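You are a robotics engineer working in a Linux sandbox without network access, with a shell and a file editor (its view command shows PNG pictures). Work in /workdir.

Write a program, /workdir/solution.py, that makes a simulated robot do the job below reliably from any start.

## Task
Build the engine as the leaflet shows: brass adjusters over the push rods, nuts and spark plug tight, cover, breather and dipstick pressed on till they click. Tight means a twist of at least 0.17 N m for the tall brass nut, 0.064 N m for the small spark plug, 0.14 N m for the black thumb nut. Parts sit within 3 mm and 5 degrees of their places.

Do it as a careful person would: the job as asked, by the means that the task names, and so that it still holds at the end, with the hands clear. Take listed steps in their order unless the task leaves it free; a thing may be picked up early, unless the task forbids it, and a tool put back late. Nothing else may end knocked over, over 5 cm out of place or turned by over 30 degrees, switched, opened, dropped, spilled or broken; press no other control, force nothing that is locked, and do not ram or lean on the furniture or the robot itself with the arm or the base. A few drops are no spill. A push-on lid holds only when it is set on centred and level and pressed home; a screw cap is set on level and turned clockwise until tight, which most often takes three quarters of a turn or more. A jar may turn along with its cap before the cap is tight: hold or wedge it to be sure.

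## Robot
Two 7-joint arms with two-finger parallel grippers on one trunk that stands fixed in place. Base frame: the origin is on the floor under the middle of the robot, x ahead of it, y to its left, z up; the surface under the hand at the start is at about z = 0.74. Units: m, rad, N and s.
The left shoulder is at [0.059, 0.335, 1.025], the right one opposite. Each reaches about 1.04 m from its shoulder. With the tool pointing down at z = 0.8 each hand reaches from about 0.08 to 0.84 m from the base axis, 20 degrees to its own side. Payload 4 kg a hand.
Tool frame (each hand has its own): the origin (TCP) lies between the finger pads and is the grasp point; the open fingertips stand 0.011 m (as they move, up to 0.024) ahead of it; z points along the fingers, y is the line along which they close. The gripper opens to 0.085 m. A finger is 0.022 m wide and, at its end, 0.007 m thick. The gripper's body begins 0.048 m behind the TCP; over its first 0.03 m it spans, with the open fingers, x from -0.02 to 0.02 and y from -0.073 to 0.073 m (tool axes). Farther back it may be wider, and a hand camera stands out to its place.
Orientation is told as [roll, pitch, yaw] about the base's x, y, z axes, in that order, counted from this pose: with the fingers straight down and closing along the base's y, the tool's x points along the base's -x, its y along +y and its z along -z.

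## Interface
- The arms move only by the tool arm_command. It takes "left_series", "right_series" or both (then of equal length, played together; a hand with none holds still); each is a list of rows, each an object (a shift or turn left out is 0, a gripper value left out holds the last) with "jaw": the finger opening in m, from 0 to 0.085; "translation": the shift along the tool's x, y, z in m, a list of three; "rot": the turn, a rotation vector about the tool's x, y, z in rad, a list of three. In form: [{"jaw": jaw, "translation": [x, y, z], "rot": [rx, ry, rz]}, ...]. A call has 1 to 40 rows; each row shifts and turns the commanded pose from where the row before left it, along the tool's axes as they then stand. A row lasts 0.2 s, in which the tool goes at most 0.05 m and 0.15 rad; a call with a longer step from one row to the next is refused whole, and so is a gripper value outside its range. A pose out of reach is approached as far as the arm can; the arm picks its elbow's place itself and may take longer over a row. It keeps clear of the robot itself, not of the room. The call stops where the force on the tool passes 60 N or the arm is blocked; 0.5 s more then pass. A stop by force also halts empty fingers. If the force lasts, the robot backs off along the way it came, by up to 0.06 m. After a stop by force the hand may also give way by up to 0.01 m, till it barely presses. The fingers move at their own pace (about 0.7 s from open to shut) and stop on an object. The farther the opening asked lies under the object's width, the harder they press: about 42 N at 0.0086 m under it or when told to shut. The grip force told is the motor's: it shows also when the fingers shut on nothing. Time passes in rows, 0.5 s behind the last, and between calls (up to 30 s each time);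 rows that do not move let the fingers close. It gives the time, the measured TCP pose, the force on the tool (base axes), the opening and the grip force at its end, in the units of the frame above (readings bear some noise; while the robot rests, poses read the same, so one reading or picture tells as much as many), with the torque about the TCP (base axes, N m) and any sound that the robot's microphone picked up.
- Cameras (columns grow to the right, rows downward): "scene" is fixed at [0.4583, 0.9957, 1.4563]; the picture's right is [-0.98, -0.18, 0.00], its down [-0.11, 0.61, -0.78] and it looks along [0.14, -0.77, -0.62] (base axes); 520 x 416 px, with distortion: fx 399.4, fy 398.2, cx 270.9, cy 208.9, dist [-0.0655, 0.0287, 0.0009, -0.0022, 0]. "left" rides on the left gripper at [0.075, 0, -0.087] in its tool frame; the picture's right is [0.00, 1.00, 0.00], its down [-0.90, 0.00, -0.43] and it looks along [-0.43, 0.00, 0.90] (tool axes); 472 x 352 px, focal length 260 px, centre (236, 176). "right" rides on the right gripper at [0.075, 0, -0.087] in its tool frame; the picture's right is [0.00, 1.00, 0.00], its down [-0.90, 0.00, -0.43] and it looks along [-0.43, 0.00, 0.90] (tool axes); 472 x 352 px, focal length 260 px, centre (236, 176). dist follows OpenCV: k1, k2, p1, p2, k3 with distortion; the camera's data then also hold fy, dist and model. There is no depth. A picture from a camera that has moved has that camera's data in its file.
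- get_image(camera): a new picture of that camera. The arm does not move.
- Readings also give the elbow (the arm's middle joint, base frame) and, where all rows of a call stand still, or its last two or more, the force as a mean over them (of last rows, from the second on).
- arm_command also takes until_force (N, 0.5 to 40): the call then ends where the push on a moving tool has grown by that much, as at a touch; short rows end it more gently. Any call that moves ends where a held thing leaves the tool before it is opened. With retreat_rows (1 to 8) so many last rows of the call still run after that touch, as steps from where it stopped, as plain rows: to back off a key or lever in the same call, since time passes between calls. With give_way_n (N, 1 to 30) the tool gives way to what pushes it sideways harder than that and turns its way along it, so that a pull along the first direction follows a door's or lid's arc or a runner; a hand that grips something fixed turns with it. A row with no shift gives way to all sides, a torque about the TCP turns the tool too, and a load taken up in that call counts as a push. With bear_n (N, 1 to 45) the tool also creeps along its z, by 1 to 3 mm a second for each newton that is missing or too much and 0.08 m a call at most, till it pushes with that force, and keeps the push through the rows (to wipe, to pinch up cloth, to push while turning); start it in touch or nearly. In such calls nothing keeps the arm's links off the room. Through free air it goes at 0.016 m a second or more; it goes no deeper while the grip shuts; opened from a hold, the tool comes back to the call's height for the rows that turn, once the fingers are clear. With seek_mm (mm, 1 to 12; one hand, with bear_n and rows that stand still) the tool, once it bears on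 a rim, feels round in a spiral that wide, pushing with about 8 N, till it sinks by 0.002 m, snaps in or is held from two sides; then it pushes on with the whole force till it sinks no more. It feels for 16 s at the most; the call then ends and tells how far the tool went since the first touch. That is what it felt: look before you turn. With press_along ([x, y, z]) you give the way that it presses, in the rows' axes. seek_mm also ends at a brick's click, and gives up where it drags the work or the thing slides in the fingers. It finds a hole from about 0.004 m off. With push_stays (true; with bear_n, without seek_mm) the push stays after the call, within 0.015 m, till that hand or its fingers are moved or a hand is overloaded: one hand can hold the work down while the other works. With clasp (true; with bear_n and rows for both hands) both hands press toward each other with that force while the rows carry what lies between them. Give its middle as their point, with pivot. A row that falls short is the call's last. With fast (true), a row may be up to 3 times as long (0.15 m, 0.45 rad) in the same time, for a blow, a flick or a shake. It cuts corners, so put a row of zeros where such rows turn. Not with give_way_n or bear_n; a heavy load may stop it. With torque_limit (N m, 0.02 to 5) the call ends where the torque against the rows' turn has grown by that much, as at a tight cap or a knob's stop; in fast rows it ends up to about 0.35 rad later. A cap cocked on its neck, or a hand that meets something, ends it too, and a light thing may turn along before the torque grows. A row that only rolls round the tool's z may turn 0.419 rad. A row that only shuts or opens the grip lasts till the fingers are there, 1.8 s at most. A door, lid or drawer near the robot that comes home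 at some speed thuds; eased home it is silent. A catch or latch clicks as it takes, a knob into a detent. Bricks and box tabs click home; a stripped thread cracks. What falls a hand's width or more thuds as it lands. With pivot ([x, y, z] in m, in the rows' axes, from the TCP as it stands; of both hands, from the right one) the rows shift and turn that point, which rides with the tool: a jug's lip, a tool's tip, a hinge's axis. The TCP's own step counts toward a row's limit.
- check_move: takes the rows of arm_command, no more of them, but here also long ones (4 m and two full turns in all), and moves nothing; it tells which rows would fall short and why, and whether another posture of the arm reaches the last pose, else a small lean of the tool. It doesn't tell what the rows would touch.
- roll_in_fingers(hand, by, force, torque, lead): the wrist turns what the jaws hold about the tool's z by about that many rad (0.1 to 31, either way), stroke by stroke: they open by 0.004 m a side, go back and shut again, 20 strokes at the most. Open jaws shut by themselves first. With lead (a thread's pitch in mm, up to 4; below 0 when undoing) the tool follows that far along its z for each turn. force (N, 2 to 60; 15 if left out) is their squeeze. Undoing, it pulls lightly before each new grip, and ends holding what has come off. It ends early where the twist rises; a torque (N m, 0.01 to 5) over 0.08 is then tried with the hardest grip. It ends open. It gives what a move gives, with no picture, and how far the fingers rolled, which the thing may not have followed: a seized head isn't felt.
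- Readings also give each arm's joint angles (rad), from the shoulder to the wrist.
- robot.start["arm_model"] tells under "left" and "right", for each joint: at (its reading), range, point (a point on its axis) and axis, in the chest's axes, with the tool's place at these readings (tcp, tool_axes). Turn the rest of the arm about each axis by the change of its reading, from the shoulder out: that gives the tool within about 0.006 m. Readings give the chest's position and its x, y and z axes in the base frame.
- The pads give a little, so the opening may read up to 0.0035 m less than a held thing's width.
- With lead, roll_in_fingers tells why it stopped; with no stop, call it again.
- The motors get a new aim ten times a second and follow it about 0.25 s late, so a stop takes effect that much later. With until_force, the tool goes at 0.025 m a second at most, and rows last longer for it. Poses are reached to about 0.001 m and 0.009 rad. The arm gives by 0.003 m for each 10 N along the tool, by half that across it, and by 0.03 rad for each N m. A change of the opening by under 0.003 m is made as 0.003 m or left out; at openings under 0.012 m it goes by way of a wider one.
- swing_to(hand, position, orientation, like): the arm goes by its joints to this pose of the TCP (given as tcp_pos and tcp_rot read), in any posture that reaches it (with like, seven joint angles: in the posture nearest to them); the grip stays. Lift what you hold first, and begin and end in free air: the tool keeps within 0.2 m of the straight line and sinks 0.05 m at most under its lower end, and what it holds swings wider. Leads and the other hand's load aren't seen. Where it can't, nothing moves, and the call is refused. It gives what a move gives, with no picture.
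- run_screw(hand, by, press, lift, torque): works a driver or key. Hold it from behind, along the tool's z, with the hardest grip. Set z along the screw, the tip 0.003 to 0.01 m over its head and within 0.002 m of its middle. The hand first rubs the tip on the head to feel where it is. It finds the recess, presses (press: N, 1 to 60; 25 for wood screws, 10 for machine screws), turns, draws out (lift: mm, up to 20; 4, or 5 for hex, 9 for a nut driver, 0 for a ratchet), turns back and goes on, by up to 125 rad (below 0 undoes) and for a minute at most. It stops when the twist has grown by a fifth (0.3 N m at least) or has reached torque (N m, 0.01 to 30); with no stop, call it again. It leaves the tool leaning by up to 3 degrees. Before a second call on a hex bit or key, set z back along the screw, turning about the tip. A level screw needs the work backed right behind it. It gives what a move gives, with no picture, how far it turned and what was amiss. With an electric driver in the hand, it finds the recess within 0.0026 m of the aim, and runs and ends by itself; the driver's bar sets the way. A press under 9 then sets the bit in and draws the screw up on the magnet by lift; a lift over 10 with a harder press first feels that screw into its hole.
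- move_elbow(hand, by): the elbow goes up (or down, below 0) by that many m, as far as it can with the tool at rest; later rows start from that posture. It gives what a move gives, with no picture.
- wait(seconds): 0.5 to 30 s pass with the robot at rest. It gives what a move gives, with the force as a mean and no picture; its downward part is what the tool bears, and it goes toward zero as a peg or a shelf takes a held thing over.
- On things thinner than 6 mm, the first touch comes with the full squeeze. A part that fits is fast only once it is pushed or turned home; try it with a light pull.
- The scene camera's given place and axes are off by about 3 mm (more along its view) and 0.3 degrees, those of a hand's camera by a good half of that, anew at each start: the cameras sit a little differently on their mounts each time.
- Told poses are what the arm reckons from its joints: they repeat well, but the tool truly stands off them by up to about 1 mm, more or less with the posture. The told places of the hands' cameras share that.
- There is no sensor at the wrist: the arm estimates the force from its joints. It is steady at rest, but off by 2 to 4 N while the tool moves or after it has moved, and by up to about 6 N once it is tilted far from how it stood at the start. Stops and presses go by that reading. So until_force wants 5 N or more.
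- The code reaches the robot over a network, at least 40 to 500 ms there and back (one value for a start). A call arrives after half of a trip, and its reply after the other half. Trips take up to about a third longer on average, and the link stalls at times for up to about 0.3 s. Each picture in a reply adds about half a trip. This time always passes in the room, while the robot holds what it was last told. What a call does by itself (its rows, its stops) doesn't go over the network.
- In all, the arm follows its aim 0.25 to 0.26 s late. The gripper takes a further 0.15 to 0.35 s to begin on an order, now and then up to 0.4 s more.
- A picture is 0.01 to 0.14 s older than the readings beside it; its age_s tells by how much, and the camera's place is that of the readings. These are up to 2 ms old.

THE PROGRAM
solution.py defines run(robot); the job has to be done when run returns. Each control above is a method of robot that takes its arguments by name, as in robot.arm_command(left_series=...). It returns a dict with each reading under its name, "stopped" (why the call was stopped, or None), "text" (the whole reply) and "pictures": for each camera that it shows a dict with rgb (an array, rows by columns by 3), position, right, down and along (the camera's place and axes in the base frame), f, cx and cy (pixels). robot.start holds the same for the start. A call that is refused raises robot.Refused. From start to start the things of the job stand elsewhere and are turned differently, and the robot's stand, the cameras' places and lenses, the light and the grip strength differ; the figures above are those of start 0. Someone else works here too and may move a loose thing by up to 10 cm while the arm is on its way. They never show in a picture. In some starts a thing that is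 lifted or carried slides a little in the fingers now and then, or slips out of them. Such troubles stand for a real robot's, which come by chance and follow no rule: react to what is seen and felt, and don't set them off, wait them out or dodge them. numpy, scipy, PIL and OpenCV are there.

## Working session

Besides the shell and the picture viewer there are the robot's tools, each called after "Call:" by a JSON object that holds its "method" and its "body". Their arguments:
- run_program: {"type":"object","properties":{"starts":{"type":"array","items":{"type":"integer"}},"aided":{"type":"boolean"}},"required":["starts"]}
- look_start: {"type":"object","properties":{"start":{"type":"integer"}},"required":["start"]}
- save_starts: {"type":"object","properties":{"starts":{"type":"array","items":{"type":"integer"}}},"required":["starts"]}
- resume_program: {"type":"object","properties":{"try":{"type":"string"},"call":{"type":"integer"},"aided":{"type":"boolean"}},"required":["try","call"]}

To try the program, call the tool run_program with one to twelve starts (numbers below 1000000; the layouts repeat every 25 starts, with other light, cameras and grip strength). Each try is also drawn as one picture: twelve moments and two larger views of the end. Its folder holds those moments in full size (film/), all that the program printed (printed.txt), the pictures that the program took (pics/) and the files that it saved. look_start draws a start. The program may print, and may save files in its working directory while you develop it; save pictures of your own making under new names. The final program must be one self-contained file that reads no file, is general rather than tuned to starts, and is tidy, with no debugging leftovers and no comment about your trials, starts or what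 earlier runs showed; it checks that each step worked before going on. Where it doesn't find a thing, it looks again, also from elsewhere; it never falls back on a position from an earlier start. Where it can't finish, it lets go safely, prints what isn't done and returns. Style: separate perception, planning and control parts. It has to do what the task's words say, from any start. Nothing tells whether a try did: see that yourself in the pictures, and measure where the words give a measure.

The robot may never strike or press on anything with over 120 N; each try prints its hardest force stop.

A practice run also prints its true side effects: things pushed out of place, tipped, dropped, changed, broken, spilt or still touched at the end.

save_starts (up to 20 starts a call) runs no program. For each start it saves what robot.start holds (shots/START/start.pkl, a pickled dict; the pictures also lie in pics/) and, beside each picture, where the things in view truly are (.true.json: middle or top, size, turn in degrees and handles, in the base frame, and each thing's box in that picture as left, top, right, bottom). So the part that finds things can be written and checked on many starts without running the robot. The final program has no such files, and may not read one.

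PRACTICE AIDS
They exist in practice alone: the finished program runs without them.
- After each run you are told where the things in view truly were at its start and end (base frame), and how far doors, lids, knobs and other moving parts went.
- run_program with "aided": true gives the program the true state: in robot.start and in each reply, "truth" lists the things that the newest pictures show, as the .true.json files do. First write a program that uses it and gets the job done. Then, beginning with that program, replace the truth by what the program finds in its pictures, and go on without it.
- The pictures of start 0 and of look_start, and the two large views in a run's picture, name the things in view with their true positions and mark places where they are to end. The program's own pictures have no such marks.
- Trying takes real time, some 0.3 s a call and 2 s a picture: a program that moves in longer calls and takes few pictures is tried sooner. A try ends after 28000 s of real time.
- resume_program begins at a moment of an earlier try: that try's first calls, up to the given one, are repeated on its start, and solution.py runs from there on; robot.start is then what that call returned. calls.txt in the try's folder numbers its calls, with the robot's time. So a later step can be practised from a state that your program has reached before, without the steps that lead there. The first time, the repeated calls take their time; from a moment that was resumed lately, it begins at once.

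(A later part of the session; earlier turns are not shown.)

```bash
cd /workdir; cat src/50_kinematics.py src/55_planning.py
```

```text
# =============================================================================
# Planning: what the arms can reach.
# =============================================================================

class Kinematics:
    """One arm as shoulder, elbow and wrist, with the elbow free to swivel about their line."""

    LIMITS = np.array([3.05, 2.19, 3.05, 2.53, 3.05, 2.04, 3.05])
    UPPER_ARM, FOREARM, HAND = 0.4208, 0.3143, 0.309

    def __init__(self, start, side):
        chest = np.array(start["chest position"])
        points = np.array(start["arm_model"][side]["point"]) + chest
        self.shoulder = np.array([points[0, 0], points[0, 1], points[1, 2]])
        self.outward = 1 if side == "left" else -1
        self.handy = np.array([0.48, 0.2 * self.outward, TABLE])
        self.parking = tool_pose((0.28, 0.6 * self.outward, 1.1), 150 * DEG * self.outward)
        self.signs = np.array([-1, 1, 1, 1, 1, 1, 1] if side == "left" else [1, 1, -1, 1, -1, 1, -1])

    def _triangle(self, tools):
        wrist = tools[:, :3, 3] - self.HAND * tools[:, :3, 2]
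        span = np.linalg.norm(wrist - self.shoulder, axis=1)
        along = (wrist - self.shoulder) / span[:, None]
        upward = unit(UP - along * along[:, 2:])
        return wrist, span, along, upward, self.outward * np.cross(upward, along)

    def solve(self, tools, swivel=0.3):
        """Joint angles, reach to spare, elbow and wrist for each of the tool poses."""
        tools = np.asarray(tools).reshape(-1, 4, 4)
        wrist, span, along, upward, sideways = self._triangle(tools)
        spare = self.UPPER_ARM + self.FOREARM - span
        span = np.clip(span, 0.15, self.UPPER_ARM + self.FOREARM - 0.001)
        foot = (self.UPPER_ARM ** 2 - self.FOREARM ** 2 + span ** 2) / (2 * span)
        height = np.sqrt(self.UPPER_ARM ** 2 - foot ** 2)
        out = math.cos(swivel) * upward + math.sin(swivel) * sideways
        upper = along * foot[:, None] + out * height[:, None]
        fore = unit(along * span[:, None] - upper)
        hinge = unit(np.cross(upper, fore))
        hand = np.stack([np.cross(hinge, fore), hinge, fore], 1) @ tools[:, :3, :3]
        heading = np.arctan2(upper[:, 1], upper[:, 0])
        level = np.stack([-np.sin(heading), np.cos(heading), 0 * heading], 1)
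        angles = np.stack([
            heading,
            np.arccos(np.clip(unit(upper)[:, 2], -1, 1)),
            np.arctan2(np.sum(np.cross(level, hinge) * unit(upper), 1), np.sum(level * hinge, 1)),
            np.arccos(np.clip(np.sum(unit(upper) * fore, 1), -1, 1)),
            np.arctan2(hand[:, 1, 2], hand[:, 0, 2]),
            np.arccos(np.clip(hand[:, 2, 2], -1, 1)),
            np.arctan2(-hand[:, 2, 1], hand[:, 2, 0])], 1)
        return angles * self.signs, spare, self.shoulder + upper, wrist

    def ease(self, tools, roll_matters=True):
        """From 1 (comfortable) down to 0 (at the arm's limits) and below, for each tool pose."""
        angles, spare, _, _ = self.solve(tools)
        room = self.LIMITS - np.abs(angles)
        terms = [(spare - 0.008) / 0.04, (room[:, 3] - 0.1) / 0.3, (room[:, 4] - 0.7) / 0.6,
                 (room[:, 5] - 0.05) / 0.2, (angles[:, 5] - 0.3) / 0.3]
        if roll_matters:
            terms.append((room[:, 6] - 0.2) / 0.5)
        return np.minimum(np.min(terms, 0), 1.0)

    def way(self, start, roll, targets, step):
        """Poses straight from target to target, rolling the way that keeps the last joint,
        now at roll, off its stops."""
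        poses = [start]
        for target in targets:
            options = []
            for turns in (0, 1, -1):
                leg = glide(poses[-1], target, step, extra_turns=turns)
                rolls = np.unwrap(self.solve([poses[-1]] + leg)[0][:, 6])
                rolls += roll - rolls[0]
                options.append((max(np.abs(rolls[1:]).max(), self.LIMITS[6] - 0.1), len(leg), leg, rolls[-1]))
            _, _, leg, roll = min(options, key=lambda option: option[:2])
            poses += leg
        return poses[1:]


# --- Room for the gripper ---

@lru_cache(maxsize=None)
def gripper_points(opening_mm):
    """Points over the pads, and over the rest of the gripper; its back is left out."""
    def spread(solids, spacing):
        samples = [solid.face_samples(spacing * MM) for solid in solids]
        return np.vstack([points[normals[:, 2] > -0.5] for points, normals in samples])
    pads = [solid for solid in fingers(opening_mm).solids if solid.corners[:, 2].max() > 0]
    links = [solid for solid in fingers(opening_mm).solids if solid not in pads]
    return spread(pads, 3), np.vstack([spread(links, 7), spread(HAND_BODY, 12)])


def whole_gripper(opening):
    return np.vstack(gripper_points(round(opening / MM)))


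class Room:
    """Grades the room that the gripper has between things: 0 none, 1 tight, 2 fair, 3 ample."""

    PLAYS = np.array([0, 5, 9, 14]) * MM
    COSTS = np.array([math.inf, 2.5, 0.7, 0])

    def __init__(self, things):
        self.tight, self.fair, self.ample = (HeightMap(things, margin * MM) for margin in (1, 4, 8))

    def _points(self, width):
        """The gripper as it is just before it closes on this width, but reaching as deep as after."""
        opening = width + self.PLAYS[1]
        return [points + UP * (fingertip(width) - fingertip(opening))
                for points in gripper_points(round(opening / MM))]

    def grades(self, tools, width):
        pads, rest = self._points(width)
        grades = np.zeros(len(tools), int)
        for grade, (for_pads, for_rest, headroom) in enumerate(
                ((self.tight, self.fair, 3), (self.fair, self.ample, 3), (self.ample, self.ample, 12))):
            for heights, points, least in ((for_pads, pads, 0.4), (for_rest, rest, headroom)):
                left = np.flatnonzero(grades == grade)
                grades[left[heights.clearance(tools[left], points) < least * MM]] -= 10
            grades[grades == grade] += 1
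        return grades % 10

    def headroom(self, tool, width):
        """How far the gripper can go down from this pose."""
        pads, rest = self._points(width)
        return min(self.tight.clearance(tool, pads)[0], self.fair.clearance(tool, rest)[0] - 2 * MM)


# --- Which hand takes a part how, and where to ---

APPROACH = 0.07  # the straight way down to a part, and back up


@dataclass
class Grip:
    """A part's pose, the same turned by its symmetry to suit a hold, and the opening to come and go with."""
    resting: np.ndarray
    place: np.ndarray
    opening: float


@dataclass
class Leg:
    """One carry of a thing, to its seat if final, or else to a spot on the mat."""
    thing: Thing
    hand: "Hand"
    hold: Hold
    take: Grip
    leave: Grip
    final: bool
    cost: float


class Grips:
    """The best grip on a part at each of some poses, for each hand and each of the holds."""

    def __init__(self, part, holds, places, room, hands, tilt_cost=0.5):
        self.holds, self.hold_costs = holds, np.array([hold.cost for hold in holds])
        turns = np.array([turn(z=2 * math.pi * k / part.symmetry) for k in range(part.symmetry)])
        self.places = np.array(places)[:, None] @ turns
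        tools = self.places[:, :, None] @ np.array([hold.tool for hold in self.holds])
        usable = (np.abs(tools[..., 2, 1]) < 0.1) & (tools[..., 2, 2] < 0.05)
        costs = np.full((len(hands), *usable.shape), math.inf)
        for hand, table in zip(hands, costs):
            table[usable] = hand_costs(hand, tools[usable]) + tilt_cost * tilt_costs(tools[usable])
        widths = np.broadcast_to([hold.width for hold in self.holds], usable.shape)
        self.grades = np.zeros(usable.shape, int)
        for width in {hold.width for hold in self.holds}:
            chosen = np.isfinite(costs).any(0) & (widths == width)
            self.grades[chosen] = room.grades(tools[chosen], width)
        costs = np.moveaxis(costs + Room.COSTS[self.grades], 0, 2)
        self.turns, self.costs = costs.argmin(1), costs.min(1)

    def grip(self, place, hand, hold):
        best = self.turns[place, hand, hold]
        play = min(Room.PLAYS[self.grades[place, best, hold]], self.holds[hold].play)
        return Grip(self.places[place, 0], self.places[place, best], self.holds[hold].width + play)


def tilt_costs(tools):
    """Steep fingers are better, and so is a steep view."""
    fingers_tilt = np.arccos(np.clip(-tools[:, 2, 2], -1, 1))
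    camera_tilt = np.arccos(np.clip(-tools[:, 2, :3] @ CAMERA_MOUNT[:3, 2], -1, 1))
    return (fingers_tilt / (40 * DEG)) ** 2 + (camera_tilt / (60 * DEG)) ** 2


def hand_costs(hand, tools, approach=APPROACH):
    """What it costs the hand to come down to each pose: strain, turning, and earlier failures there."""
    ease = np.minimum(hand.kinematics.ease(tools), hand.kinematics.ease(raised(tools, approach)))
    costs = np.where(ease > 0.05, 3 * (1 - ease) ** 2, math.inf) + 0.1 * angles_to(tools, hand.aim)
    for failed in hand.failures:
        near = np.linalg.norm(tools[:, :3, 3] - failed[:3, 3], axis=1) < 0.03
        costs += 2 * (near & (angles_to(tools, failed) < 0.4))
    return costs


def angles_to(frames, other):
    return np.arccos(np.clip((np.sum(frames[:, :3, :3] * other[:3, :3], (1, 2)) - 1) / 2, -1, 1))


def free_spots(things, count=3):
    """Clear places on the mat, apart from each other, that both arms can get to."""
    handy = np.array([0.44, 0.0, TABLE])
    spots = handy + grid((0.12, 0.34), 0.02)
    room = np.min([thing.distance(spots + UP * 5 * MM) for thing in things], 0)
    worth = np.minimum(room, 0.09) - 0.1 * np.linalg.norm(spots - handy, axis=1)
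    chosen = []
    for _ in range(count):
        chosen.append(spots[worth.argmax()])
        worth[np.linalg.norm(spots - chosen[-1], axis=1) < 0.12] = -1
    return chosen


def rough_holds(thing):
    """Holds across the thing as it lies, from any side, good enough for shifting it."""
    points, found = apply(thing.pose, thing.shape.skin) - thing.middle, []
    for yaw in np.arange(24) * 15:
        along, across = (points @ turn(z=yaw * DEG)[:3, :2]).T
        low, high = np.percentile(across[np.abs(along) < 12 * MM], (0, 100))
        width = 3 * math.ceil((high - low) / (3 * MM))
        centre = apply(turn(z=yaw * DEG), [0, (low + high) / 2, 0]) + thing.middle
        for pitch, lift in itertools.product(either_way(0, 15, 30, 45), (1.5, 7.5)):
            depth = (-points[:, 2].min() / MM - lift - 11 * abs(math.sin(pitch * DEG))) / math.cos(pitch * DEG)
            if depth > -2 and width < 78:
                hold, = holds(centre / MM, width, ((0, min(depth, 10)),), (yaw,), (pitch,))
                found.append(Hold(inverse(thing.pose) @ hold.tool, hold.width, hold.play, 0.1 * lift, rough=True))
    return found


class Router:
    """Plans how a part gets to its seat: in one carry, or with new grips at spots on the mat."""

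    REGRIP = 2.5

    def __init__(self, bench, hands):
        self.bench, self.hands = bench, hands

    def leg(self, thing, goal):
        """The first leg of the cheapest way for the thing to the goal, or None."""
        part, things = thing.shape, self.bench.things(without=thing)
        room = Room(things)
        taking = Grips(part, HOLDS[part], [thing.pose], room, self.hands)
        if np.isinf(taking.costs.min()):
            return None
        seating = Grips(part, HOLDS[part], [goal], room, self.hands, tilt_cost=1.0)
        direct = self._cheapest(thing, taking, seating, final=True)
        if part in GASKETS or direct and direct.cost < taking.costs.min() + seating.costs.min() + self.REGRIP:
            return direct
        resting = Grips(part, HOLDS[part], self._places(part, part.steady_rests, things), room, self.hands)
        onward = seating.costs[0]
        for _ in range(3):
            remaining = (resting.costs + resting.hold_costs + onward).min((1, 2)) + self.REGRIP
            onward = np.minimum(onward, (resting.costs + remaining[:, None, None]).min(0))
        indirect = self._cheapest(thing, taking, resting, remaining[:, None, None])
        return min(filter(None, (direct, indirect)), key=lambda leg: leg.cost, default=None)

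    def leg_aside(self, thing):
        """A leg that takes the thing, lying as it does, to a clear spot, or None."""
        part, room = thing.shape, Room(self.bench.things(without=thing))
        rest = min(part.rests, key=lambda rest: np.linalg.norm(rest[2, :3] - thing.pose[2, :3]))
        places = self._places(part, [rest], self.bench.things())
        for choice in filter(None, (HOLDS[part], rough_holds(thing))) if part not in GASKETS else ():
            leg = self._cheapest(thing, Grips(part, choice, [thing.pose], room, self.hands),
                                 Grips(part, choice, places, room, self.hands))
            if leg:
                return leg
        return None

    @staticmethod
    def _places(part, rests, things):
        return [shift(*spot) @ turn(z=yaw) @ rest for spot in free_spots(things) for rest in rests
                for yaw in np.arange(12 if part.can_turn(rest) else 1) * math.pi / 6]

    def _cheapest(self, thing, taking, leaving, remaining=0.0, final=False):
        costs = taking.costs + taking.hold_costs + leaving.costs + remaining
        place, hand, hold = np.unravel_index(costs.argmin(), costs.shape)
        if np.isinf(costs.min()):
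            return None
        return Leg(thing, self.hands[hand], taking.holds[hold], taking.grip(0, hand, hold),
                   leaving.grip(place, hand, hold), final, costs.min())


def upright_tools(point):
    """Poses with the fingers straight down at this point, all round."""
    return np.array([tool_pose(point, yaw) for yaw in np.arange(24) * math.pi / 12])


def screwing_grip(thing, seat, room, hands):
    """A hand, a pose and an opening for turning the thing, with room all round down to its seat."""
    options = []
    for hold in filter(lambda hold: np.allclose(hold.tool[:2, 2:], 0), HOLDS[thing.shape]):
        tools = upright_tools(thing.pose[:3, 3] + hold.tool[:3, 3])
        lowest = raised(tools, seat[2, 3] - thing.pose[2, 3] - 1.5 * MM)
        crowding = 5 * np.mean(room.grades(lowest, hold.width + 7 * MM) == 0)
        for hand in hands:
            costs = hand_costs(hand, tools) + 0.5 * np.abs(hand.kinematics.solve(tools)[0][:, 6])
            options.append((costs.min() + hold.cost + 4 * crowding, hand, tools[costs.argmin()], hold.width + 10 * MM))
    return best_option(options, f"turn the {thing.shape.name}")


def pressing_pose(thing, room, hands):
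    """A hand and a pose with its closed fingertips on the middle of the thing's top."""
    top = thing.pose[:3, 3] + UP * thing.shape.hull[:, 2].max()
    tools = upright_tools(top + UP * fingertip(0))
    crowding = Room.COSTS[room.grades(raised(tools, -5 * MM), 0)]
    costs = [hand_costs(hand, tools) + crowding for hand in hands]
    return best_option([(cost.min(), hand, tools[cost.argmin()]) for hand, cost in zip(hands, costs)],
                       f"press on the {thing.shape.name}")


def best_option(options, purpose):
    cost, *choice = min(options, key=lambda option: option[0])
    if np.isinf(cost):
        raise Trouble(f"no hand has room to {purpose}")
    return choice


# --- Where to look from, and how to get there ---

TRAVEL_FLOOR, TRAVEL_MARGIN = TABLE + 0.06, 0.015


def viewpoint(hands, things, screens, target, distance, yaw, slant):
    """A hand and a pose, clear of the things, that show the target past the screens: from about
    this far, with about this yaw of the tool and this angle of the view from the vertical."""
    wishes = np.array(list(itertools.product(np.arange(-12, 12) * 15 * DEG, np.array([-30, -15, 0, 15, 30, 45]) * DEG,
                                             (1, 1.25, 1.5))))
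    tools = []
    for turned, slanted, stretch in wishes:
        facing = tool_pose((0, 0, 0), yaw + turned, 25 * DEG - slanted)
        tools.append(shift(*target - apply(facing @ CAMERA_MOUNT, [0, 0, distance * stretch])) @ facing)
    tools = np.array(tools)
    costs = 0.6 * np.abs(wishes[:, 0]) + 3 * np.abs(wishes[:, 1] - slant) + 3 * (wishes[:, 2] - 1)
    heights = HeightMap(things, TRAVEL_MARGIN)
    costs[heights.clearance(tools, whole_gripper(FULLY_OPEN)[::3]) < TRAVEL_MARGIN] = math.inf
    eyes = (tools @ CAMERA_MOUNT)[:, :3, 3]
    hidden = np.zeros(len(eyes), bool)
    for screen in filter(lambda screen: screen.distance(target) > MM, screens):
        hidden |= screen.hides(eyes, target)
    costs += 5 * hidden
    totals = [costs + hand_costs(hand, tools, approach=0) for hand in hands]
    return best_option([(total.min(), hand, tools[total.argmin()]) for hand, total in zip(hands, totals)], "look")


def taut(heights):
    """The lowest line over the heights that nowhere sags."""
    corners = []
    for k, height in enumerate(heights):
        while len(corners) > 1 and np.interp(corners[-1], (corners[-2], k),
                                             (heights[corners[-2]], height)) >= heights[corners[-1]]:
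            corners.pop()
        corners.append(k)
    return np.interp(np.arange(len(heights)), corners, heights[corners])


def way_over(hand, goal, things, points):
    """Poses that take these points of the tool's frame to the goal: up, over the things, and down."""
    heights = HeightMap(things, TRAVEL_MARGIN, TRAVEL_FLOOR)
    direct = hand.kinematics.way(hand.aim, hand.joints[6], [goal], 0.03)
    halfway = direct[len(direct) // 2]
    detours = [pose(frame[:3, 3] + share * (hand.kinematics.handy - frame[:3, 3]) * [1, 1, 0], frame[:3, :3])
               for share in (0.4, 1) for frame in (halfway, hand.aim, goal)]
    ways = []
    for targets in [[goal]] + [[detour, goal] for detour in detours]:
        poses = np.array([hand.aim] + hand.kinematics.way(hand.aim, hand.joints[6], targets, 0.03))
        lifts = ndimage.maximum_filter1d(np.maximum(TRAVEL_MARGIN - heights.clearance(poses, points), 0), 3)
        poses[:, 2, 3] = taut(poses[:, 2, 3] + lifts)
        ways.append((hand.kinematics.ease(poses, roll_matters=False).min(), poses))
        if ways[-1][0] > 0:
            break
    poses = max(ways, key=lambda way: way[0])[1]
    corners = [hand.aim, poses[0], *poses, poses[-1], goal]
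    return [step for start, end in zip(corners, corners[1:]) for step in glide(start, end)]


# --- Where to feel for a hole ---

class HoleHunt:
    """The chances of where a hole is, near the tool pose centre, as taps keep missing it."""

    CAPTURE, CHAMFER = 0.55 * MM, 1.4 * MM

    def __init__(self, centre):
        across = unit(centre[:3, 1] * [1, 1, 0])
        offsets = grid((4 * MM, 4 * MM), 0.1 * MM)
        self.spots = (centre[:3, 3] + offsets @ np.array([across, np.cross(UP, across), UP]))[:, :2]
        self.beside = (centre[:3, 3] + 3 * MM * across)[:2]
        spread = np.sum((offsets[:, :2] / (0.7 * MM, 0.9 * MM)) ** 2, 1)
        self.chances = (1 + spread / 4) ** -3

    def miss(self, spot, depth):
        """A tap came to stand this deep under the rim; it sinks a little where the hole is near."""
        distances = np.linalg.norm(self.spots - spot, axis=1)
        if depth > -MM:
            self.chances *= 1 - 0.85 * np.exp(-(distances / self.CAPTURE) ** 4)
        if depth > self.CHAMFER / 2:
            self.chances *= 0.3 + np.exp(-(distances / (self.CAPTURE + self.CHAMFER)) ** 4)

    def next_try(self):
        side = round(math.sqrt(len(self.chances)))
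        return self.spots[ndimage.gaussian_filter(self.chances.reshape(side, side), 5).argmax()]
```

```bash
cd /workdir; cat src/70_control.py src/80_job.py
```

```text
# =============================================================================
# Control: one arm with its gripper and camera.
# =============================================================================

class Hand:
    """Moves one tool through poses of the base frame and keeps its latest readings."""

    ROWS_PER_CALL = 40
    SQUEEZE = 10 * MM
    TOUCH = 5  # N

    def __init__(self, robot, side):
        self.robot, self.side = robot, side
        self.kinematics, self.camera = Kinematics(robot.start, side), Camera()
        self.load = None  # the thing in the fingers, posed in the tool's frame
        self.failures, self.sounds = [], []
        self.read(robot.start)
        self.aim = self.pose.copy()

    def read(self, reply):
        def reading(name):
            return np.array(reply[f"{self.side}_{name}"], float)
        facing = Rotation.from_euler("xyz", reading("tcp_rot")).as_matrix()
        self.pose = pose(reading("tcp_pos"), facing) @ FINGERS_DOWN
        self.opening = float(reading("grip_width"))
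        self.joints = reading("joint angles")
        self.stopped = reply.get("stopped") or ""
        self.sounds.append(str(reply.get("heard", "")))

    @property
    def height(self):
        return self.pose[2, 3]

    def shot(self):
        return self.robot.get_image(camera=self.side)["pictures"][self.side]

    def picture(self):
        return self.camera.picture(self.shot(), self.opening)

    # --- Moves ---

    def send(self, poses, jaw=None, **options):
        """One call through these poses. True if it ran to its end and the tool followed."""
        steps = [inverse(before) @ after for before, after in zip([self.aim, *poses], poses)]
        rows = [{"translation": step[:3, 3].tolist(), "rot": rotation_vector(step).tolist()} for step in steps]
        if jaw is not None:
            rows[0]["jaw"] = float(np.clip(jaw, 0, FULLY_OPEN))
        self.read(self.robot.arm_command(**{f"{self.side}_series": rows}, **options))
        distance, angle = gap(poses[-1], self.pose)
        followed = not self.stopped and distance < 3.5 * MM and angle < 0.05
        self.aim = poses[-1].copy() if followed else self.pose.copy()
        if self.load and ("left the tool" in self.stopped or self.opening < self.held_width - 4 * MM):
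            raise Slipped(f"the {self.load.shape.name} slipped out")
        return followed

    def follow(self, poses, jaw=None):
        """Goes through free air along these poses and comes to rest at the last."""
        poses = np.array([*poses, poses[-1]])
        for batch in np.array_split(poses, math.ceil(len(poses) / self.ROWS_PER_CALL)):
            if not self.send(batch, jaw):
                distance, angle = gap(batch[-1], self.pose)
                if self.stopped or distance > 15 * MM or angle > 0.1:
                    self.failures.append(poses[-1])
                    raise Trouble(f"the {self.side} arm fell short: {self.stopped or 'out of reach'}")
                self.send(glide(self.aim, batch[-1]) + [batch[-1]])
            jaw = None

    def move(self, target, step=0.015):
        self.follow(glide(self.aim, target, step))

    def rise(self, height=APPROACH):
        self.move(raised(self.aim, height), 0.012)

    def lower(self, target, step=1.25 * MM, force=TOUCH):
        """Goes down to the target, or until it touches something. True if it got there."""
        while True:
            poses, before = glide(self.aim, target, step), self.height
            if self.send(poses[:self.ROWS_PER_CALL], until_force=force):
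                if len(poses) <= self.ROWS_PER_CALL:
                    return True
            elif self.height > before - MM:  # a stop that a second push gets past was no touch
                return False

    # --- Gripping ---

    def close_on(self, part, hold, tool):
        """Grips the part for which the tool should stand at this pose."""
        self.send([self.aim], jaw=0 if hold.rough else hold.width - self.SQUEEZE)
        if self.opening < 3 * MM or not hold.rough and abs(self.opening - hold.width) > 2 * MM:
            raise Trouble(f"the fingers did not close on the {part.name} as they should")
        error = inverse(self.pose) @ tool
        slack = shift(error[0, 3], 0, error[2, 3]) @ turn(y=rotation_vector(error)[1])
        self.load, self.held_width = Thing(part, slack @ inverse(hold.tool)), self.opening

    def open(self, opening):
        self.load = None
        self.send([self.aim], jaw=opening)

    # --- Fitting by feel ---

    def ease_in(self, mouth, bottom, push):
        """Takes the load down from the pose where its way in begins to the height bottom,
        and by up to push beyond it. Where it comes down on a rim, it feels for the hole."""
        self.move(at_height(mouth, self.aim[2, 3]))
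        self.lower(raised(mouth, 2 * MM), step=2.5 * MM)
        centre = mouth
        for _ in range(3):
            self.lower(at_height(centre, bottom - push))
            if self.height < bottom + 2.5 * MM:
                return
            rim, entry = self._feel_for_hole(centre)
            if abs(rim - centre[2, 3]) < 6 * MM:
                bottom += rim - centre[2, 3]
            centre = pose([*entry, -1], mouth[:3, :3])
        raise Trouble(f"the {self.load.shape.name} does not go down")

    def _feel_for_hole(self, centre, taps=40):
        """Taps round the centre until the load sinks. Gives the rim's height and where it sank."""
        hunt, first = HoleHunt(centre), self.pose[:3, 3]
        self._tap(centre, hunt.beside, first[2])
        rim = max(self.height, first[2])
        hunt.miss(first[:2], rim - first[2])
        for _ in range(taps):
            self._tap(centre, hunt.next_try(), rim)
            if self.height < rim - 3 * MM:
                return rim, self.pose[:2, 3]
            hunt.miss(self.pose[:2, 3], rim - self.height)
        raise Trouble(f"the {self.load.shape.name} finds no way in")

    def _tap(self, facing, spot, rim):
        above = pose([*spot, rim + 2.5 * MM], facing[:3, :3])
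        lifted_off = at_height(self.aim, above[2, 3])
        self.send(glide(self.aim, lifted_off) + glide(lifted_off, above) + [above])
        self.send(glide(self.aim, at_height(above, rim - 4.5 * MM), MM), until_force=self.TOUCH)

    # --- Fastening ---

    def screw(self, angle, torque):
        """Turns what is between the fingers clockwise. Gives how far, and whether it is tight."""
        reply = self.robot.roll_in_fingers(hand=self.side, by=angle, lead=THREAD_PITCH / MM, torque=torque)
        self.read(reply)
        self.aim = self.pose.copy()
        return float(reply["fingers rolled"]), "rose to the torque" in reply["text"]

    def heard_click(self):
        return any(word in sound for sound in self.sounds for word in ("snap", "click"))

    def press(self):
        """Presses ever harder on what is under the fingertips until it clicks, and backs off."""
        for force in (15, 25, 35, 45):
            if not self.heard_click():
                self.send([self.aim] * 5, bear_n=force)
        top = raised(self.aim, 0.08)
        self.send(glide(self.aim, top, 0.015) + [top])
        self.aim = self.pose.copy()


# =============================================================================
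# The job: looking, fetching, fitting and fastening, step by step.
# =============================================================================

class Fitter:
    """Builds the engine with both hands, one at a time."""

    SURVEY = {"right": ((0.44, -0.15), (0.44, -0.42), (0.72, -0.42), (0.72, -0.15)),
              "left": ((0.44, 0.3), (0.44, 0.52), (0.7, 0.52), (0.72, 0.3), (0.72, 0.08), (0.44, 0.08))}
    CLOSE, OVERVIEW = 0.19, 0.4
    CARRIES = 10  # at most, for one step

    def __init__(self, robot):
        self.hands = [Hand(robot, "right"), Hand(robot, "left")]
        self.bench = Bench()
        self.router = Router(self.bench, self.hands)
        self.to_do = list(STEPS)

    def build(self):
        self.get_acquainted()
        while self.to_do:
            step = self.to_do[0]
            self.fasten(self.bring(step), step)
            self.to_do.pop(0)

    # --- Getting about ---

    def travel(self, hand, goal, jaw=None):
        """Takes the hand over the things to the goal, once the other is out of the way."""
        for other in self.hands:
            if other is not hand:
                self.park(other)
        self._fly(hand, goal, jaw)

    def park(self, hand):
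        if gap(hand.aim, hand.kinematics.parking)[0] > 0.03:
            self._fly(hand, hand.kinematics.parking, None)

    def _fly(self, hand, goal, jaw):
        points = [whole_gripper(opening)[::2] for opening in (hand.opening, jaw) if opening is not None]
        if hand.load:
            points.append(apply(hand.load.pose, some_of(hand.load.shape.skin, 600)))
        hand.follow(way_over(hand, goal, self.bench.things(), np.vstack(points)), jaw)

    # --- Looking ---

    def go_and_see(self, hands, target, distance, yaw, slant=0.0, of=None):
        """Brings one of the hands to where its camera shows the target, which may be part of a thing."""
        screens = self.bench.things(without=of)
        hand, tool = viewpoint(hands, self.bench.things(), screens, target, distance, yaw, slant)
        self.travel(hand, tool, FULLY_OPEN)
        return hand

    def survey(self):
        """Pictures of the whole bench."""
        pictures = []
        for hand in self.hands:
            shots, tools = [], []
            for x, y in self.SURVEY[hand.side]:
                self.go_and_see([hand], np.array([x, y, TABLE]), self.OVERVIEW, math.pi)
                shots.append(hand.shot())
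                tools.append(hand.pose)
            hand.camera.calibrate(shots, tools)
            pictures += [hand.camera.picture(shot, FULLY_OPEN) for shot in shots]
        return pictures

    def get_acquainted(self):
        """Finds the things, and the engine's exact place."""
        for _ in range(2):
            if self.bench.missing():
                self.bench.search(self.survey())
        engine = self.bench.the(CRANKCASE)
        if not engine:
            raise Trouble("the crankcase is not to be seen")
        deck = apply(engine.pose, [0, 0, 0.1])
        self.bench.refine(engine, [self.go_and_see(self.hands, deck, 0.24, yaw * DEG, 30 * DEG, of=engine).picture()
                                   for yaw in (90, 180, 270)])

    def look_for(self, part, near=None):
        """Looks for what is missing: round the place near, then everywhere if the part is wanted."""
        pictures = []
        for yaw, slant in ((180, 0), (90, 30), (270, 30)) if near is not None else ():
            if self.bench.missing():
                spot = np.array([*near[:2], TABLE])
                pictures.append(self.go_and_see(self.hands, spot, 0.3, yaw * DEG, slant * DEG).picture())
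                self.take_stock(pictures, spot, (0.15, 0.15))
        if not self.loose(part):
            self.take_stock(self.survey() + pictures, Bench.MIDDLE, Bench.SPANS)

    def take_stock(self, pictures, around, spans):
        for thing in dict.fromkeys(thing for picture in pictures for thing in self.bench.in_view(picture)):
            self.bench.review(thing, View(pictures, self.bench.things(thing)).best_for(thing.shape, thing.pose).pictures)
        self.bench.search(pictures, around, spans)

    def loose(self, part):
        return [thing for thing in self.bench.loose if thing.shape is part]

    def study(self, leg):
        """A close picture of the leg's thing and its neighbours, or None if any of them has moved."""
        thing, tool = leg.thing, leg.take.place @ leg.hold.tool
        distance = self.CLOSE + thing.shape.radius / 2
        picture = self.go_and_see([leg.hand], thing.middle, distance, heading(tool), 15 * DEG, of=thing).picture()
        others = [other for other in self.bench.in_view(picture, within=distance + 0.05) if other is not thing]
        present = [self.bench.review(thing, [picture], 10 * MM)]
        present += [self.bench.review(other, [picture]) for other in others]
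        return picture if all(present) else None

    # --- Fetching ---

    def bring(self, step):
        """Gets a part onto its seat, or onto the start of its thread or catch."""
        goal = raised(self.bench.seat(step), step.travel)
        for _ in range(self.CARRIES):
            leg = self.choose(step.part, raised(goal, step.drop))
            try:
                leg = self.fetch(leg, raised(goal, step.drop))
                if not leg.final:
                    self.set_down(leg, leg.leave)
                    continue
                self.insert(leg, step)
            except Trouble as trouble:
                print(f"{step.part.name}: {trouble}")
                if not self.recover(leg, goal):
                    continue
            if self.is_in_place(step, goal, leg.hand):
                self.bench.fixed.append(Thing(step.part, goal))
                return self.bench.fixed[-1]
            self.look_for(step.part, goal[:3, 3])
        raise Trouble(f"the {step.part.name} could not be brought to its seat")

    def choose(self, part, goal):
        """The best leg for any part of this kind, or else one that takes it or a neighbour into the open."""
        if not self.loose(part):
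            self.look_for(part)
        legs = list(filter(None, (self.router.leg(thing, goal) for thing in self.loose(part))))
        if legs:
            return min(legs, key=lambda leg: leg.cost)
        for thing in self.loose(part):
            for other in sorted(self.bench.loose, key=lambda other: other.distance(thing.middle)):
                leg = other.distance(thing.middle) < 0.1 and self.router.leg_aside(other)
                if leg:
                    return leg
        raise Trouble(f"no {part.name} is in sight and within reach")

    def fetch(self, leg, goal):
        """Looks closely at the leg's thing, plans afresh and picks it up. Gives the new leg."""
        thing = leg.thing
        close_up = self.study(leg)
        if not close_up:
            raise Moved(f"something near the {thing.shape.name} has been moved")
        wanted = thing.shape is self.to_do[0].part
        leg = wanted and self.router.leg(thing, goal) or self.router.leg_aside(thing)
        if not leg:
            raise Trouble(f"there is no room to grip the {thing.shape.name}")
        self.pick_up(leg, close_up)
        return leg

    def pick_up(self, leg, close_up):
        hand, thing, planned = leg.hand, leg.thing, leg.thing.pose
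        self.travel(hand, raised(leg.take.place @ leg.hold.tool, APPROACH), leg.take.opening)
        picture = hand.picture()
        if not self.bench.review(thing, [picture], 3 * MM) or gap(planned, thing.pose)[0] > 5 * MM:
            raise Moved(f"the {thing.shape.name} has been moved")
        self.bench.refine(thing, [picture, close_up])
        leg.take.place = thing.pose @ inverse(planned) @ leg.take.place
        tool = leg.take.place @ leg.hold.tool
        hand.move(raised(tool, APPROACH - 0.01))
        hand.lower(raised(tool, 8 * MM), step=4 * MM, force=8)
        hand.lower(tool, step=2 * MM)
        try:
            if hand.height > tool[2, 3] + 2.5 * MM:
                raise Trouble(f"the fingers met something at the {thing.shape.name}")
            hand.close_on(thing.shape, leg.hold, tool)
        except Trouble:
            hand.failures.append(tool)
            hand.open(leg.take.opening)
            hand.rise()
            raise
        self.bench.loose.remove(thing)
        hand.rise()
        if not leg.hold.rough:
            self.check_load(hand)

    def check_load(self, hand):
        """Takes a picture and learns from it how the load now sits in the fingers."""
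        picture = hand.picture()
        sighting = sight_load(picture, hand.load)
        if sighting.score < Bench.DOUBTFUL:
            raise Trouble(f"the {hand.load.shape.name} does not sit in the fingers as it should")
        hand.load.pose = sighting.pose
        return picture

    def set_down(self, leg, grip):
        hand, thing = leg.hand, leg.thing
        tool = grip.place @ inverse(hand.load.pose)
        self.travel(hand, raised(tool, 0.03))
        hand.lower(raised(tool, -3 * MM))
        hand.open(grip.opening)
        thing.pose = grip.resting
        self.bench.loose.append(thing)
        hand.rise()

    def recover(self, leg, goal):
        """Gets back to empty hands and known things. True if the part may have fallen into place."""
        hand = leg.hand = next((hand for hand in self.hands if hand.load), leg.hand)
        near = leg.thing.middle
        if hand.load:
            try:
                hand.rise(0.02)
                self.set_down(leg, leg.take)
            except Slipped:
                near = (hand.pose @ hand.load.pose)[:3, 3]
                hand.open(hand.opening + 0.015)
                hand.rise(0.03)
                if np.linalg.norm((near - goal[:3, 3])[:2]) < 0.01:
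                    return True
        self.look_for(leg.thing.shape, near)
        return False

    # --- Fitting ---

    def insert(self, leg, step):
        hand, part = leg.hand, step.part
        room = Room(self.bench.things())
        goal = raised(leg.leave.place, -step.drop)
        hover = raised(goal, max(step.way_in, -room.tight.clearance(goal, part.skin)[0]) + 12 * MM)
        self.travel(hand, hover @ inverse(hand.load.pose))
        for _ in range(3):
            picture = self.check_load(hand)
            distance, angle = gap(hand.pose @ hand.load.pose, hover)
            if distance < 3 * MM and angle < 3 * DEG:
                break
            hand.move(hover @ inverse(hand.load.pose))
        drop = np.clip(MM - room.headroom(goal @ inverse(hand.load.pose), leg.hold.width), 0, step.drop)
        held = Thing(part, picture.gripper.pose @ hand.load.pose)
        tool = self.bench.drift(step.host, picture, [held]) @ goal @ inverse(hand.load.pose)
        hand.sounds.clear()
        hand.ease_in(raised(tool, step.way_in), tool[2, 3] + drop, push=0 if drop else 3 * MM)
        hand.open(leg.leave.opening)
        hand.rise()

    def is_in_place(self, step, goal, hand):
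        """Whether pictures, from where the hand is and at need from elsewhere, show the part at the goal."""
        pictures = []
        for turned in (None, 120, -120):
            if turned:
                target = apply(goal, UP * step.part.hull[:, 2].max())
                self.go_and_see([hand], target, self.CLOSE, heading(hand.aim) + turned * DEG, 25 * DEG)
            picture = hand.picture()
            picture.stand_at(inverse(self.bench.drift(step.host, picture, [Thing(step.part, goal)])) @ picture.camera)
            pictures.append(picture)
            sighting = self.bench.sight_at(step.part, goal, pictures)
            distance, angle = gap(sighting.pose, goal)
            if sighting.score > Bench.DOUBTFUL and distance < 3 * MM and angle < 5 * DEG:
                return True
        return False

    # --- Fastening ---

    def fasten(self, thing, step):
        if step.torque:
            self.screw_on(thing, step)
        elif step.travel:
            self.press_on(thing, step)
        thing.pose = self.bench.seat(step)

    def come_over(self, hand, tool, opening, step):
        """Brings the hand over the pose, and gives that pose as a picture from there corrects it."""
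        self.travel(hand, raised(tool, 0.05), opening)
        tool = shift(*apply(self.bench.drift(step.host, hand.picture()), tool[:3, 3]) - tool[:3, 3]) @ tool
        hand.move(raised(tool, 0.03))
        return tool

    def screw_on(self, thing, step):
        room = Room(self.bench.things(without=thing))
        hand, tool, opening = screwing_grip(thing, self.bench.seat(step), room, self.hands)
        tool = self.come_over(hand, tool, opening, step)
        hand.lower(tool, step=2.5 * MM)
        thread = 2 * math.pi * step.travel / THREAD_PITCH
        turned, tight = 0.0, False
        while not tight and turned < thread + 15:
            angle, tight = hand.screw(15, step.torque)
            turned += angle
        tight = tight and hand.screw(2, step.torque)[1]
        hand.rise(0.05)
        if not tight or turned < thread - 4 * math.pi:
            raise Trouble(f"the {thing.shape.name} did not go tight on its seat")

    def press_on(self, thing, step):
        if any(hand.heard_click() for hand in self.hands):
            return
        hand, tool = pressing_pose(thing, Room(self.bench.things(without=thing)), self.hands)
        tool = self.come_over(hand, tool, 0.0, step)
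        hand.lower(raised(tool, -6 * MM))
        hand.press()
        if not hand.heard_click():
            raise Trouble(f"the {thing.shape.name} did not click")

    def withdraw(self):
        for hand in self.hands:
            self.park(hand)


def run(robot):
    fitter = Fitter(robot)
    try:
        fitter.build()
    except Trouble as trouble:
        print(f"Stopped: {trouble}. Not done: {', '.join(step.part.name for step in fitter.to_do)}.")
    fitter.withdraw()
```

```bash
cd /workdir; for f in dev/t_plan.py dev/t_route.py dev/t_show.py dev/truthlib.py dev/vis.py dev/tools.py dev/crop.py; do echo "#### $f"; cat $f; done; ls runs | tail -50
```

```text
#### dev/t_plan.py
exec(open('/workdir/dev/crop.py').read()); exec(open('/workdir/dev/truthlib.py').read())
import time
np.set_printoptions(suppress=True,linewidth=200,precision=2)
class R: pass
def seen(s):
    st,v,truth=survey(s); r=R(); r.start=st; f=Fitter(r); pics=[]
    for h in f.hands:
        vs=[o for o in v if o['side']==h.side]; h.camera.calibrate([o['pic'] for o in vs],[o['T'] for o in vs]); pics+=[h.camera.picture(o['pic'],.085) for o in vs]
    return f,pics,truth
def err(part,P,truth):
    tr=[Q for _,sh,Q in truth if sh is part]
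    return min([(np.linalg.norm(apply(Q,part.middle)-apply(P,part.middle))*1e3,np.degrees(np.arccos(np.clip(Q[:3,2]@P[:3,2],-1,1)) if part.symmetry==ROUND else abs(wrap(yaw_of(Q)-yaw_of(P),2*np.pi/part.symmetry)))) for Q in tr]) if tr else None
if __name__=='__main__':
  for s in map(int,sys.argv[1:]):
    f,pics,truth=seen(s); t0=time.time(); f.bench.search(pics); out=[]
    for t in f.bench.things():
        e=err(t.shape,t.pose,truth); sc=View(pics,f.bench.things(t)).best_for(t.shape,t.pose).judge(t.shape,t.pose)
        if sc.score<.58 or e and (e[0]>3 or e[1]>8): out.append('%s %.2f/%.2f %s'%(t.shape.name,sc.edges,sc.colours,'%.0fmm %.0fdeg'%e if e else ''))
    print(s,'%.0fs'%(time.time()-t0),'missing',[p.name for p in f.bench.missing()],'|','; '.join(out),flush=True)
    pickle.dump([(t.shape.name,t.pose) for t in f.bench.things()],open(f'/tmp/bench{s}.pkl','wb'))
#### dev/t_route.py
exec(open('/workdir/dev/t_plan.py').read().split("if __name__")[0])
PARTS={p.name:p for p in Bench.SEARCH_ORDER}
def desc(T): return '%d/%d'%(heading(T)/DEG,np.degrees(np.arctan2(-T[2,0],-T[2,2]))*-1)
for s in map(int,sys.argv[1:]):
    r=R(); r.start=survey(s)[0]; f=Fitter(r); B=f.bench; t0=time.time(); out=[]
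    for n,P in pickle.load(open(f'/tmp/bench{s}.pkl','rb')): (B.fixed if PARTS[n] in B.FIXTURES else B.loose).append(Thing(PARTS[n],P))
    for step in STEPS:
        goal=raised(B.seat(step),step.travel); txt=step.part.name.split()[-1][:4]+':'
        for k in range(4):
            try: leg=f.choose(step.part,raised(goal,step.drop))
            except Trouble as e: txt+='NONE'; B.loose.remove(f.loose(step.part)[0]); break
            txt+='%s%s(%s>%s c%.1f p%d,%d)'%('' if leg.thing.shape is step.part else '!'+leg.thing.shape.name,leg.hand.side[0],desc(leg.take.place@leg.hold.tool),desc(leg.leave.place@leg.hold.tool),leg.cost,round((leg.take.opening-leg.hold.width)*1e3),round((leg.leave.opening-leg.hold.width)*1e3))
            if leg.final: B.loose.remove(leg.thing); break
            leg.thing.pose=leg.leave.resting
        th=Thing(step.part,goal); room=Room(B.things()); B.fixed.append(th)
        try:
            if step.torque: h,T,o=screwing_grip(th,B.seat(step),room,f.hands); txt+=' s%s%s z%.0f'%(h.side[0],desc(T),(T[2,3]-fingertip(o-.01)-goal[2,3])*1e3)
            elif step.travel: h,T=pressing_pose(th,room,f.hands); txt+=' p%s%s'%(h.side[0],desc(T))
        except Trouble as e: txt+=' FAIL '+str(e)
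        th.pose=B.seat(step); out.append(txt)
    print(s,'%.0fs'%(time.time()-t0),' '.join(out),flush=True)
#### dev/t_show.py
exec(open('/workdir/dev/t_plan.py').read().split("if __name__")[0])
PARTS={p.name:p for p in Bench.SEARCH_ORDER}
ims=[]
for a in sys.argv[1:]:
    s,ks=a.split(':'); f,pics,truth=seen(int(s)); th=[(PARTS[n],P) for n,P in pickle.load(open(f'/tmp/bench{s}.pkl','rb'))]
    ims+=[overlay(pics[int(k)],th,scale=1,box=(0,0,472,352)) for k in ks]
sheet(ims,3)
#### dev/truthlib.py
SH={'follower':(FOLLOWER,0),'base gasket':(BASE_GASKET,7),'head gasket':(HEAD_GASKET,7),'barrel':(BARREL,7),'cylinder head':(HEAD,7),'brass nut':(NUT,0),'plug':(SPARK_PLUG,0),'push rod':(PUSH_ROD,0),'rocker assembly':(ROCKER,.5),'thumb':(THUMB_NUT,0),'cover':(COVER,0),'dipstick':(DIPSTICK,0),'breather':(BREATHER,0)}
def true_things(lists):
    T={}
    for l in lists:
        for t in l or []:
            if not any(k[0]==t['name'] and np.linalg.norm(np.subtract(k[1],t['centre']))<.004 for k in T): T[(t['name'],tuple(t['centre']))]=t
    out=[]
    for t in T.values():
        k=[k for k in SH if k in t['name']]
        if not k: continue
        s,dx=SH[k[0]]
        if t['tilt']>45: P=shift(*t['centre'])@turn(z=t['yaw']*DEG)@turn(y=-90*DEG)@shift(*-s.middle)
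        else: P=shift(*t['centre'][:2],t['foot_top_z'][0])@turn(z=(t['yaw']+90)*DEG)@shift(x=dx*MM)
        out.append((k[0],s,P))
    return out
def survey(s):
    st,v=pickle.load(open(f'/workdir/runs/033_start{s}/survey.pkl','rb'))
    return st,v,true_things([o['truth'] for o in v]+[st['truth']])
#### dev/vis.py
import pickle,numpy as np,cv2,json,glob,os
from PIL import Image
def load(f):
    d=pickle.load(open(f,'rb')); return d['pic'] if 'pic' in d else d
def loadpng(f):
    p={k:(np.array(v) if isinstance(v,list) else v) for k,v in json.load(open(f[:-4]+'.json')).items()}
    p['rgb']=np.array(Image.open(f).convert('RGB')); return p
def proj(p,P):
    d=np.asarray(P,float)-p['position']; z=d@p['along']
    return np.stack([p['cx']+p['f']*(d@p['right'])/z,p['cy']+p['f']*(d@p['down'])/z],-1)
def ray(p,u,v):
    return p['right']*(u-p['cx'])/p['f']+p['down']*(v-p['cy'])/p['f']+p['along']
def onz(p,u,v,z):
    d=ray(p,u,v); return p['position']+d*(z-p['position'][2])/d[2]
def sheet(ims,cols,scale=1,out='/tmp/s.png',interp=cv2.INTER_CUBIC,labels=None):
    ims=[cv2.resize(i,None,fx=scale,fy=scale,interpolation=interp) if scale!=1 else i.copy() for i in ims]
    h=max(i.shape[0] for i in ims); w=max(i.shape[1] for i in ims); rows=(len(ims)+cols-1)//cols
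    W=np.zeros((h*rows,w*cols,3),np.uint8)
    for k,i in enumerate(ims):
        if i.ndim==2: i=np.dstack([i]*3)
        i=np.ascontiguousarray(i)
        if labels: cv2.putText(i,str(labels[k]),(3,14),0,.45,(255,255,0),1,cv2.LINE_AA)
        W[k//cols*h:k//cols*h+i.shape[0],k%cols*w:k%cols*w+i.shape[1]]=i
    Image.fromarray(W).save(out)
def tri(obs):
    A=np.zeros((3,3));b=np.zeros(3)
    for p,(u,v) in obs:
        d=ray(p,u,v); d=d/np.linalg.norm(d); M=np.eye(3)-np.outer(d,d); A+=M; b+=M@p['position']
    P=np.linalg.solve(A,b)
    return P,[np.round(proj(p,P)-uv,1) for p,uv in obs]
def ortho(p,c,z,half,res=.0005,grid=None):
    n=int(round(2*half/res)); a=(np.arange(n)+.5)*res-half
    X,Y=np.meshgrid(c[0]-a,c[1]-a,indexing='ij')
    uv=proj(p,np.stack([X,Y,np.full_like(X,z)],-1)).astype(np.float32)
    im=cv2.remap(p['rgb'],uv[...,0],uv[...,1],cv2.INTER_CUBIC)
    if grid:
        for k in np.arange(-np.floor(half/grid),np.floor(half/grid)+1):
            i=int(round((half+k*grid)/res-.5))
            if 0<=i<n:
                im[i,::3]=(0,255,255) if k else (255,0,255); im[::3,i]=(0,255,255) if k else (255,0,255)
    return im
def plane(p,o,ex,ey,xr,yr,res=.00025,grid=.01,gain=1.):
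    """view of plane o+x*ex+y*ey; x to the right, y up; grid labels in mm"""
    xs=np.arange(xr[0],xr[1],res); ys=np.arange(yr[1],yr[0],-res)
    X,Y=np.meshgrid(xs,ys)
    uv=proj(p,np.array(o)+X[...,None]*np.array(ex)+Y[...,None]*np.array(ey)).astype(np.float32)
    im=cv2.remap(p['rgb'],uv[...,0],uv[...,1],cv2.INTER_CUBIC)
    if gain!=1: im=(255*(im/255.)**(1/gain)).astype(np.uint8)
    if grid:
        for k in np.arange(np.ceil(xr[0]/grid),xr[1]/grid):
            i=int(round((k*grid-xr[0])/res))
            if i<im.shape[1]:
                im[::4,i]=(0,255,255) if k else (255,0,255); cv2.putText(im,'%d'%round(k*grid*1e3),(i+1,im.shape[0]-3),0,.33,(255,255,0),1,cv2.LINE_AA)
        for k in np.arange(np.ceil(yr[0]/grid),yr[1]/grid):
            i=int(round((yr[1]-k*grid)/res))
            if i<im.shape[0]:
                im[i,::4]=(0,255,255) if k else (255,0,255); cv2.putText(im,'%d'%round(k*grid*1e3),(1,i-1),0,.33,(255,255,0),1,cv2.LINE_AA)
    return im
#### dev/tools.py
import sys,glob,pickle; sys.path.insert(0,'/workdir/dev')
from vis import sheet, load, loadpng, plane
def loadsrc(g,upto='99'):
    exec(compile(''.join(open(f).read() for f in sorted(glob.glob('/workdir/src/*.py')) if f.split('/')[-1][:2]<=upto),'src','exec'),g)
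import numpy as np,cv2
def overlay(pic,items,scale=3,pad=12,box=None,gamma=1.):
    pts=[pic.outline(s,T)[1] for s,T in items]
    a=np.vstack(pts)
    if box is None:
        if len(a)==0: a=np.array([[0,0],pic.size])
        x0,y0=np.maximum(a.min(0)-pad,0).astype(int); x1,y1=np.minimum(a.max(0)+pad,pic.size).astype(int)
    else: x0,y0,x1,y1=box
    im=(255*(pic.rgb[y0:y1,x0:x1]/255)**(1/gamma)).astype(np.uint8)
    if scale>50: scale=scale/max(im.shape[:2])
    im=cv2.resize(im,None,fx=scale,fy=scale,interpolation=cv2.INTER_CUBIC)
    for k,p in enumerate(pts):
        for u,v in p: cv2.circle(im,(int(((u-x0+.5)*scale-.5)*16),int(((v-y0+.5)*scale-.5)*16)),16,[(255,0,255),(0,255,255),(255,255,0)][k%3],-1,cv2.LINE_AA,4)
    return im
#### dev/crop.py
import sys; sys.path.insert(0,'/workdir/dev')
from tools import *
loadsrc(globals())
def crop(f,c,r=.03,n=230):
    p=Picture(load(f'/workdir/runs/{f}.pkl')) if isinstance(f,str) else f; u,v=p.project(np.array(c)); s=r*p.focal/np.linalg.norm(p.eye-c)
    M=np.array([[n/2/s,0,n/2-u*n/2/s],[0,n/2/s,n/2-v*n/2/s]]); return cv2.warpAffine((255*(p.rgb/255)**.75).astype(np.uint8),M,(n,n),flags=cv2.INTER_CUBIC)
002_start1
003_start0
004_start0
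005_start0
006_start0
007_start0
008_start0
009_start0
010_start0
011_start0
012_start25
012_start50
012_start75
014_start25
015_start25
016_start25
017_start25
018_start25
019_start25
020_start25
021_start25
022_start25
023_start25
024_start25
025_start25
026_start25
027_start25
028_start25
029_start25
030_start25
031_start25
032_start25
033_start100
033_start101
033_start102
033_start103
033_start104
033_start105
033_start106
033_start107
033_start108
033_start109
033_start110
033_start111
```

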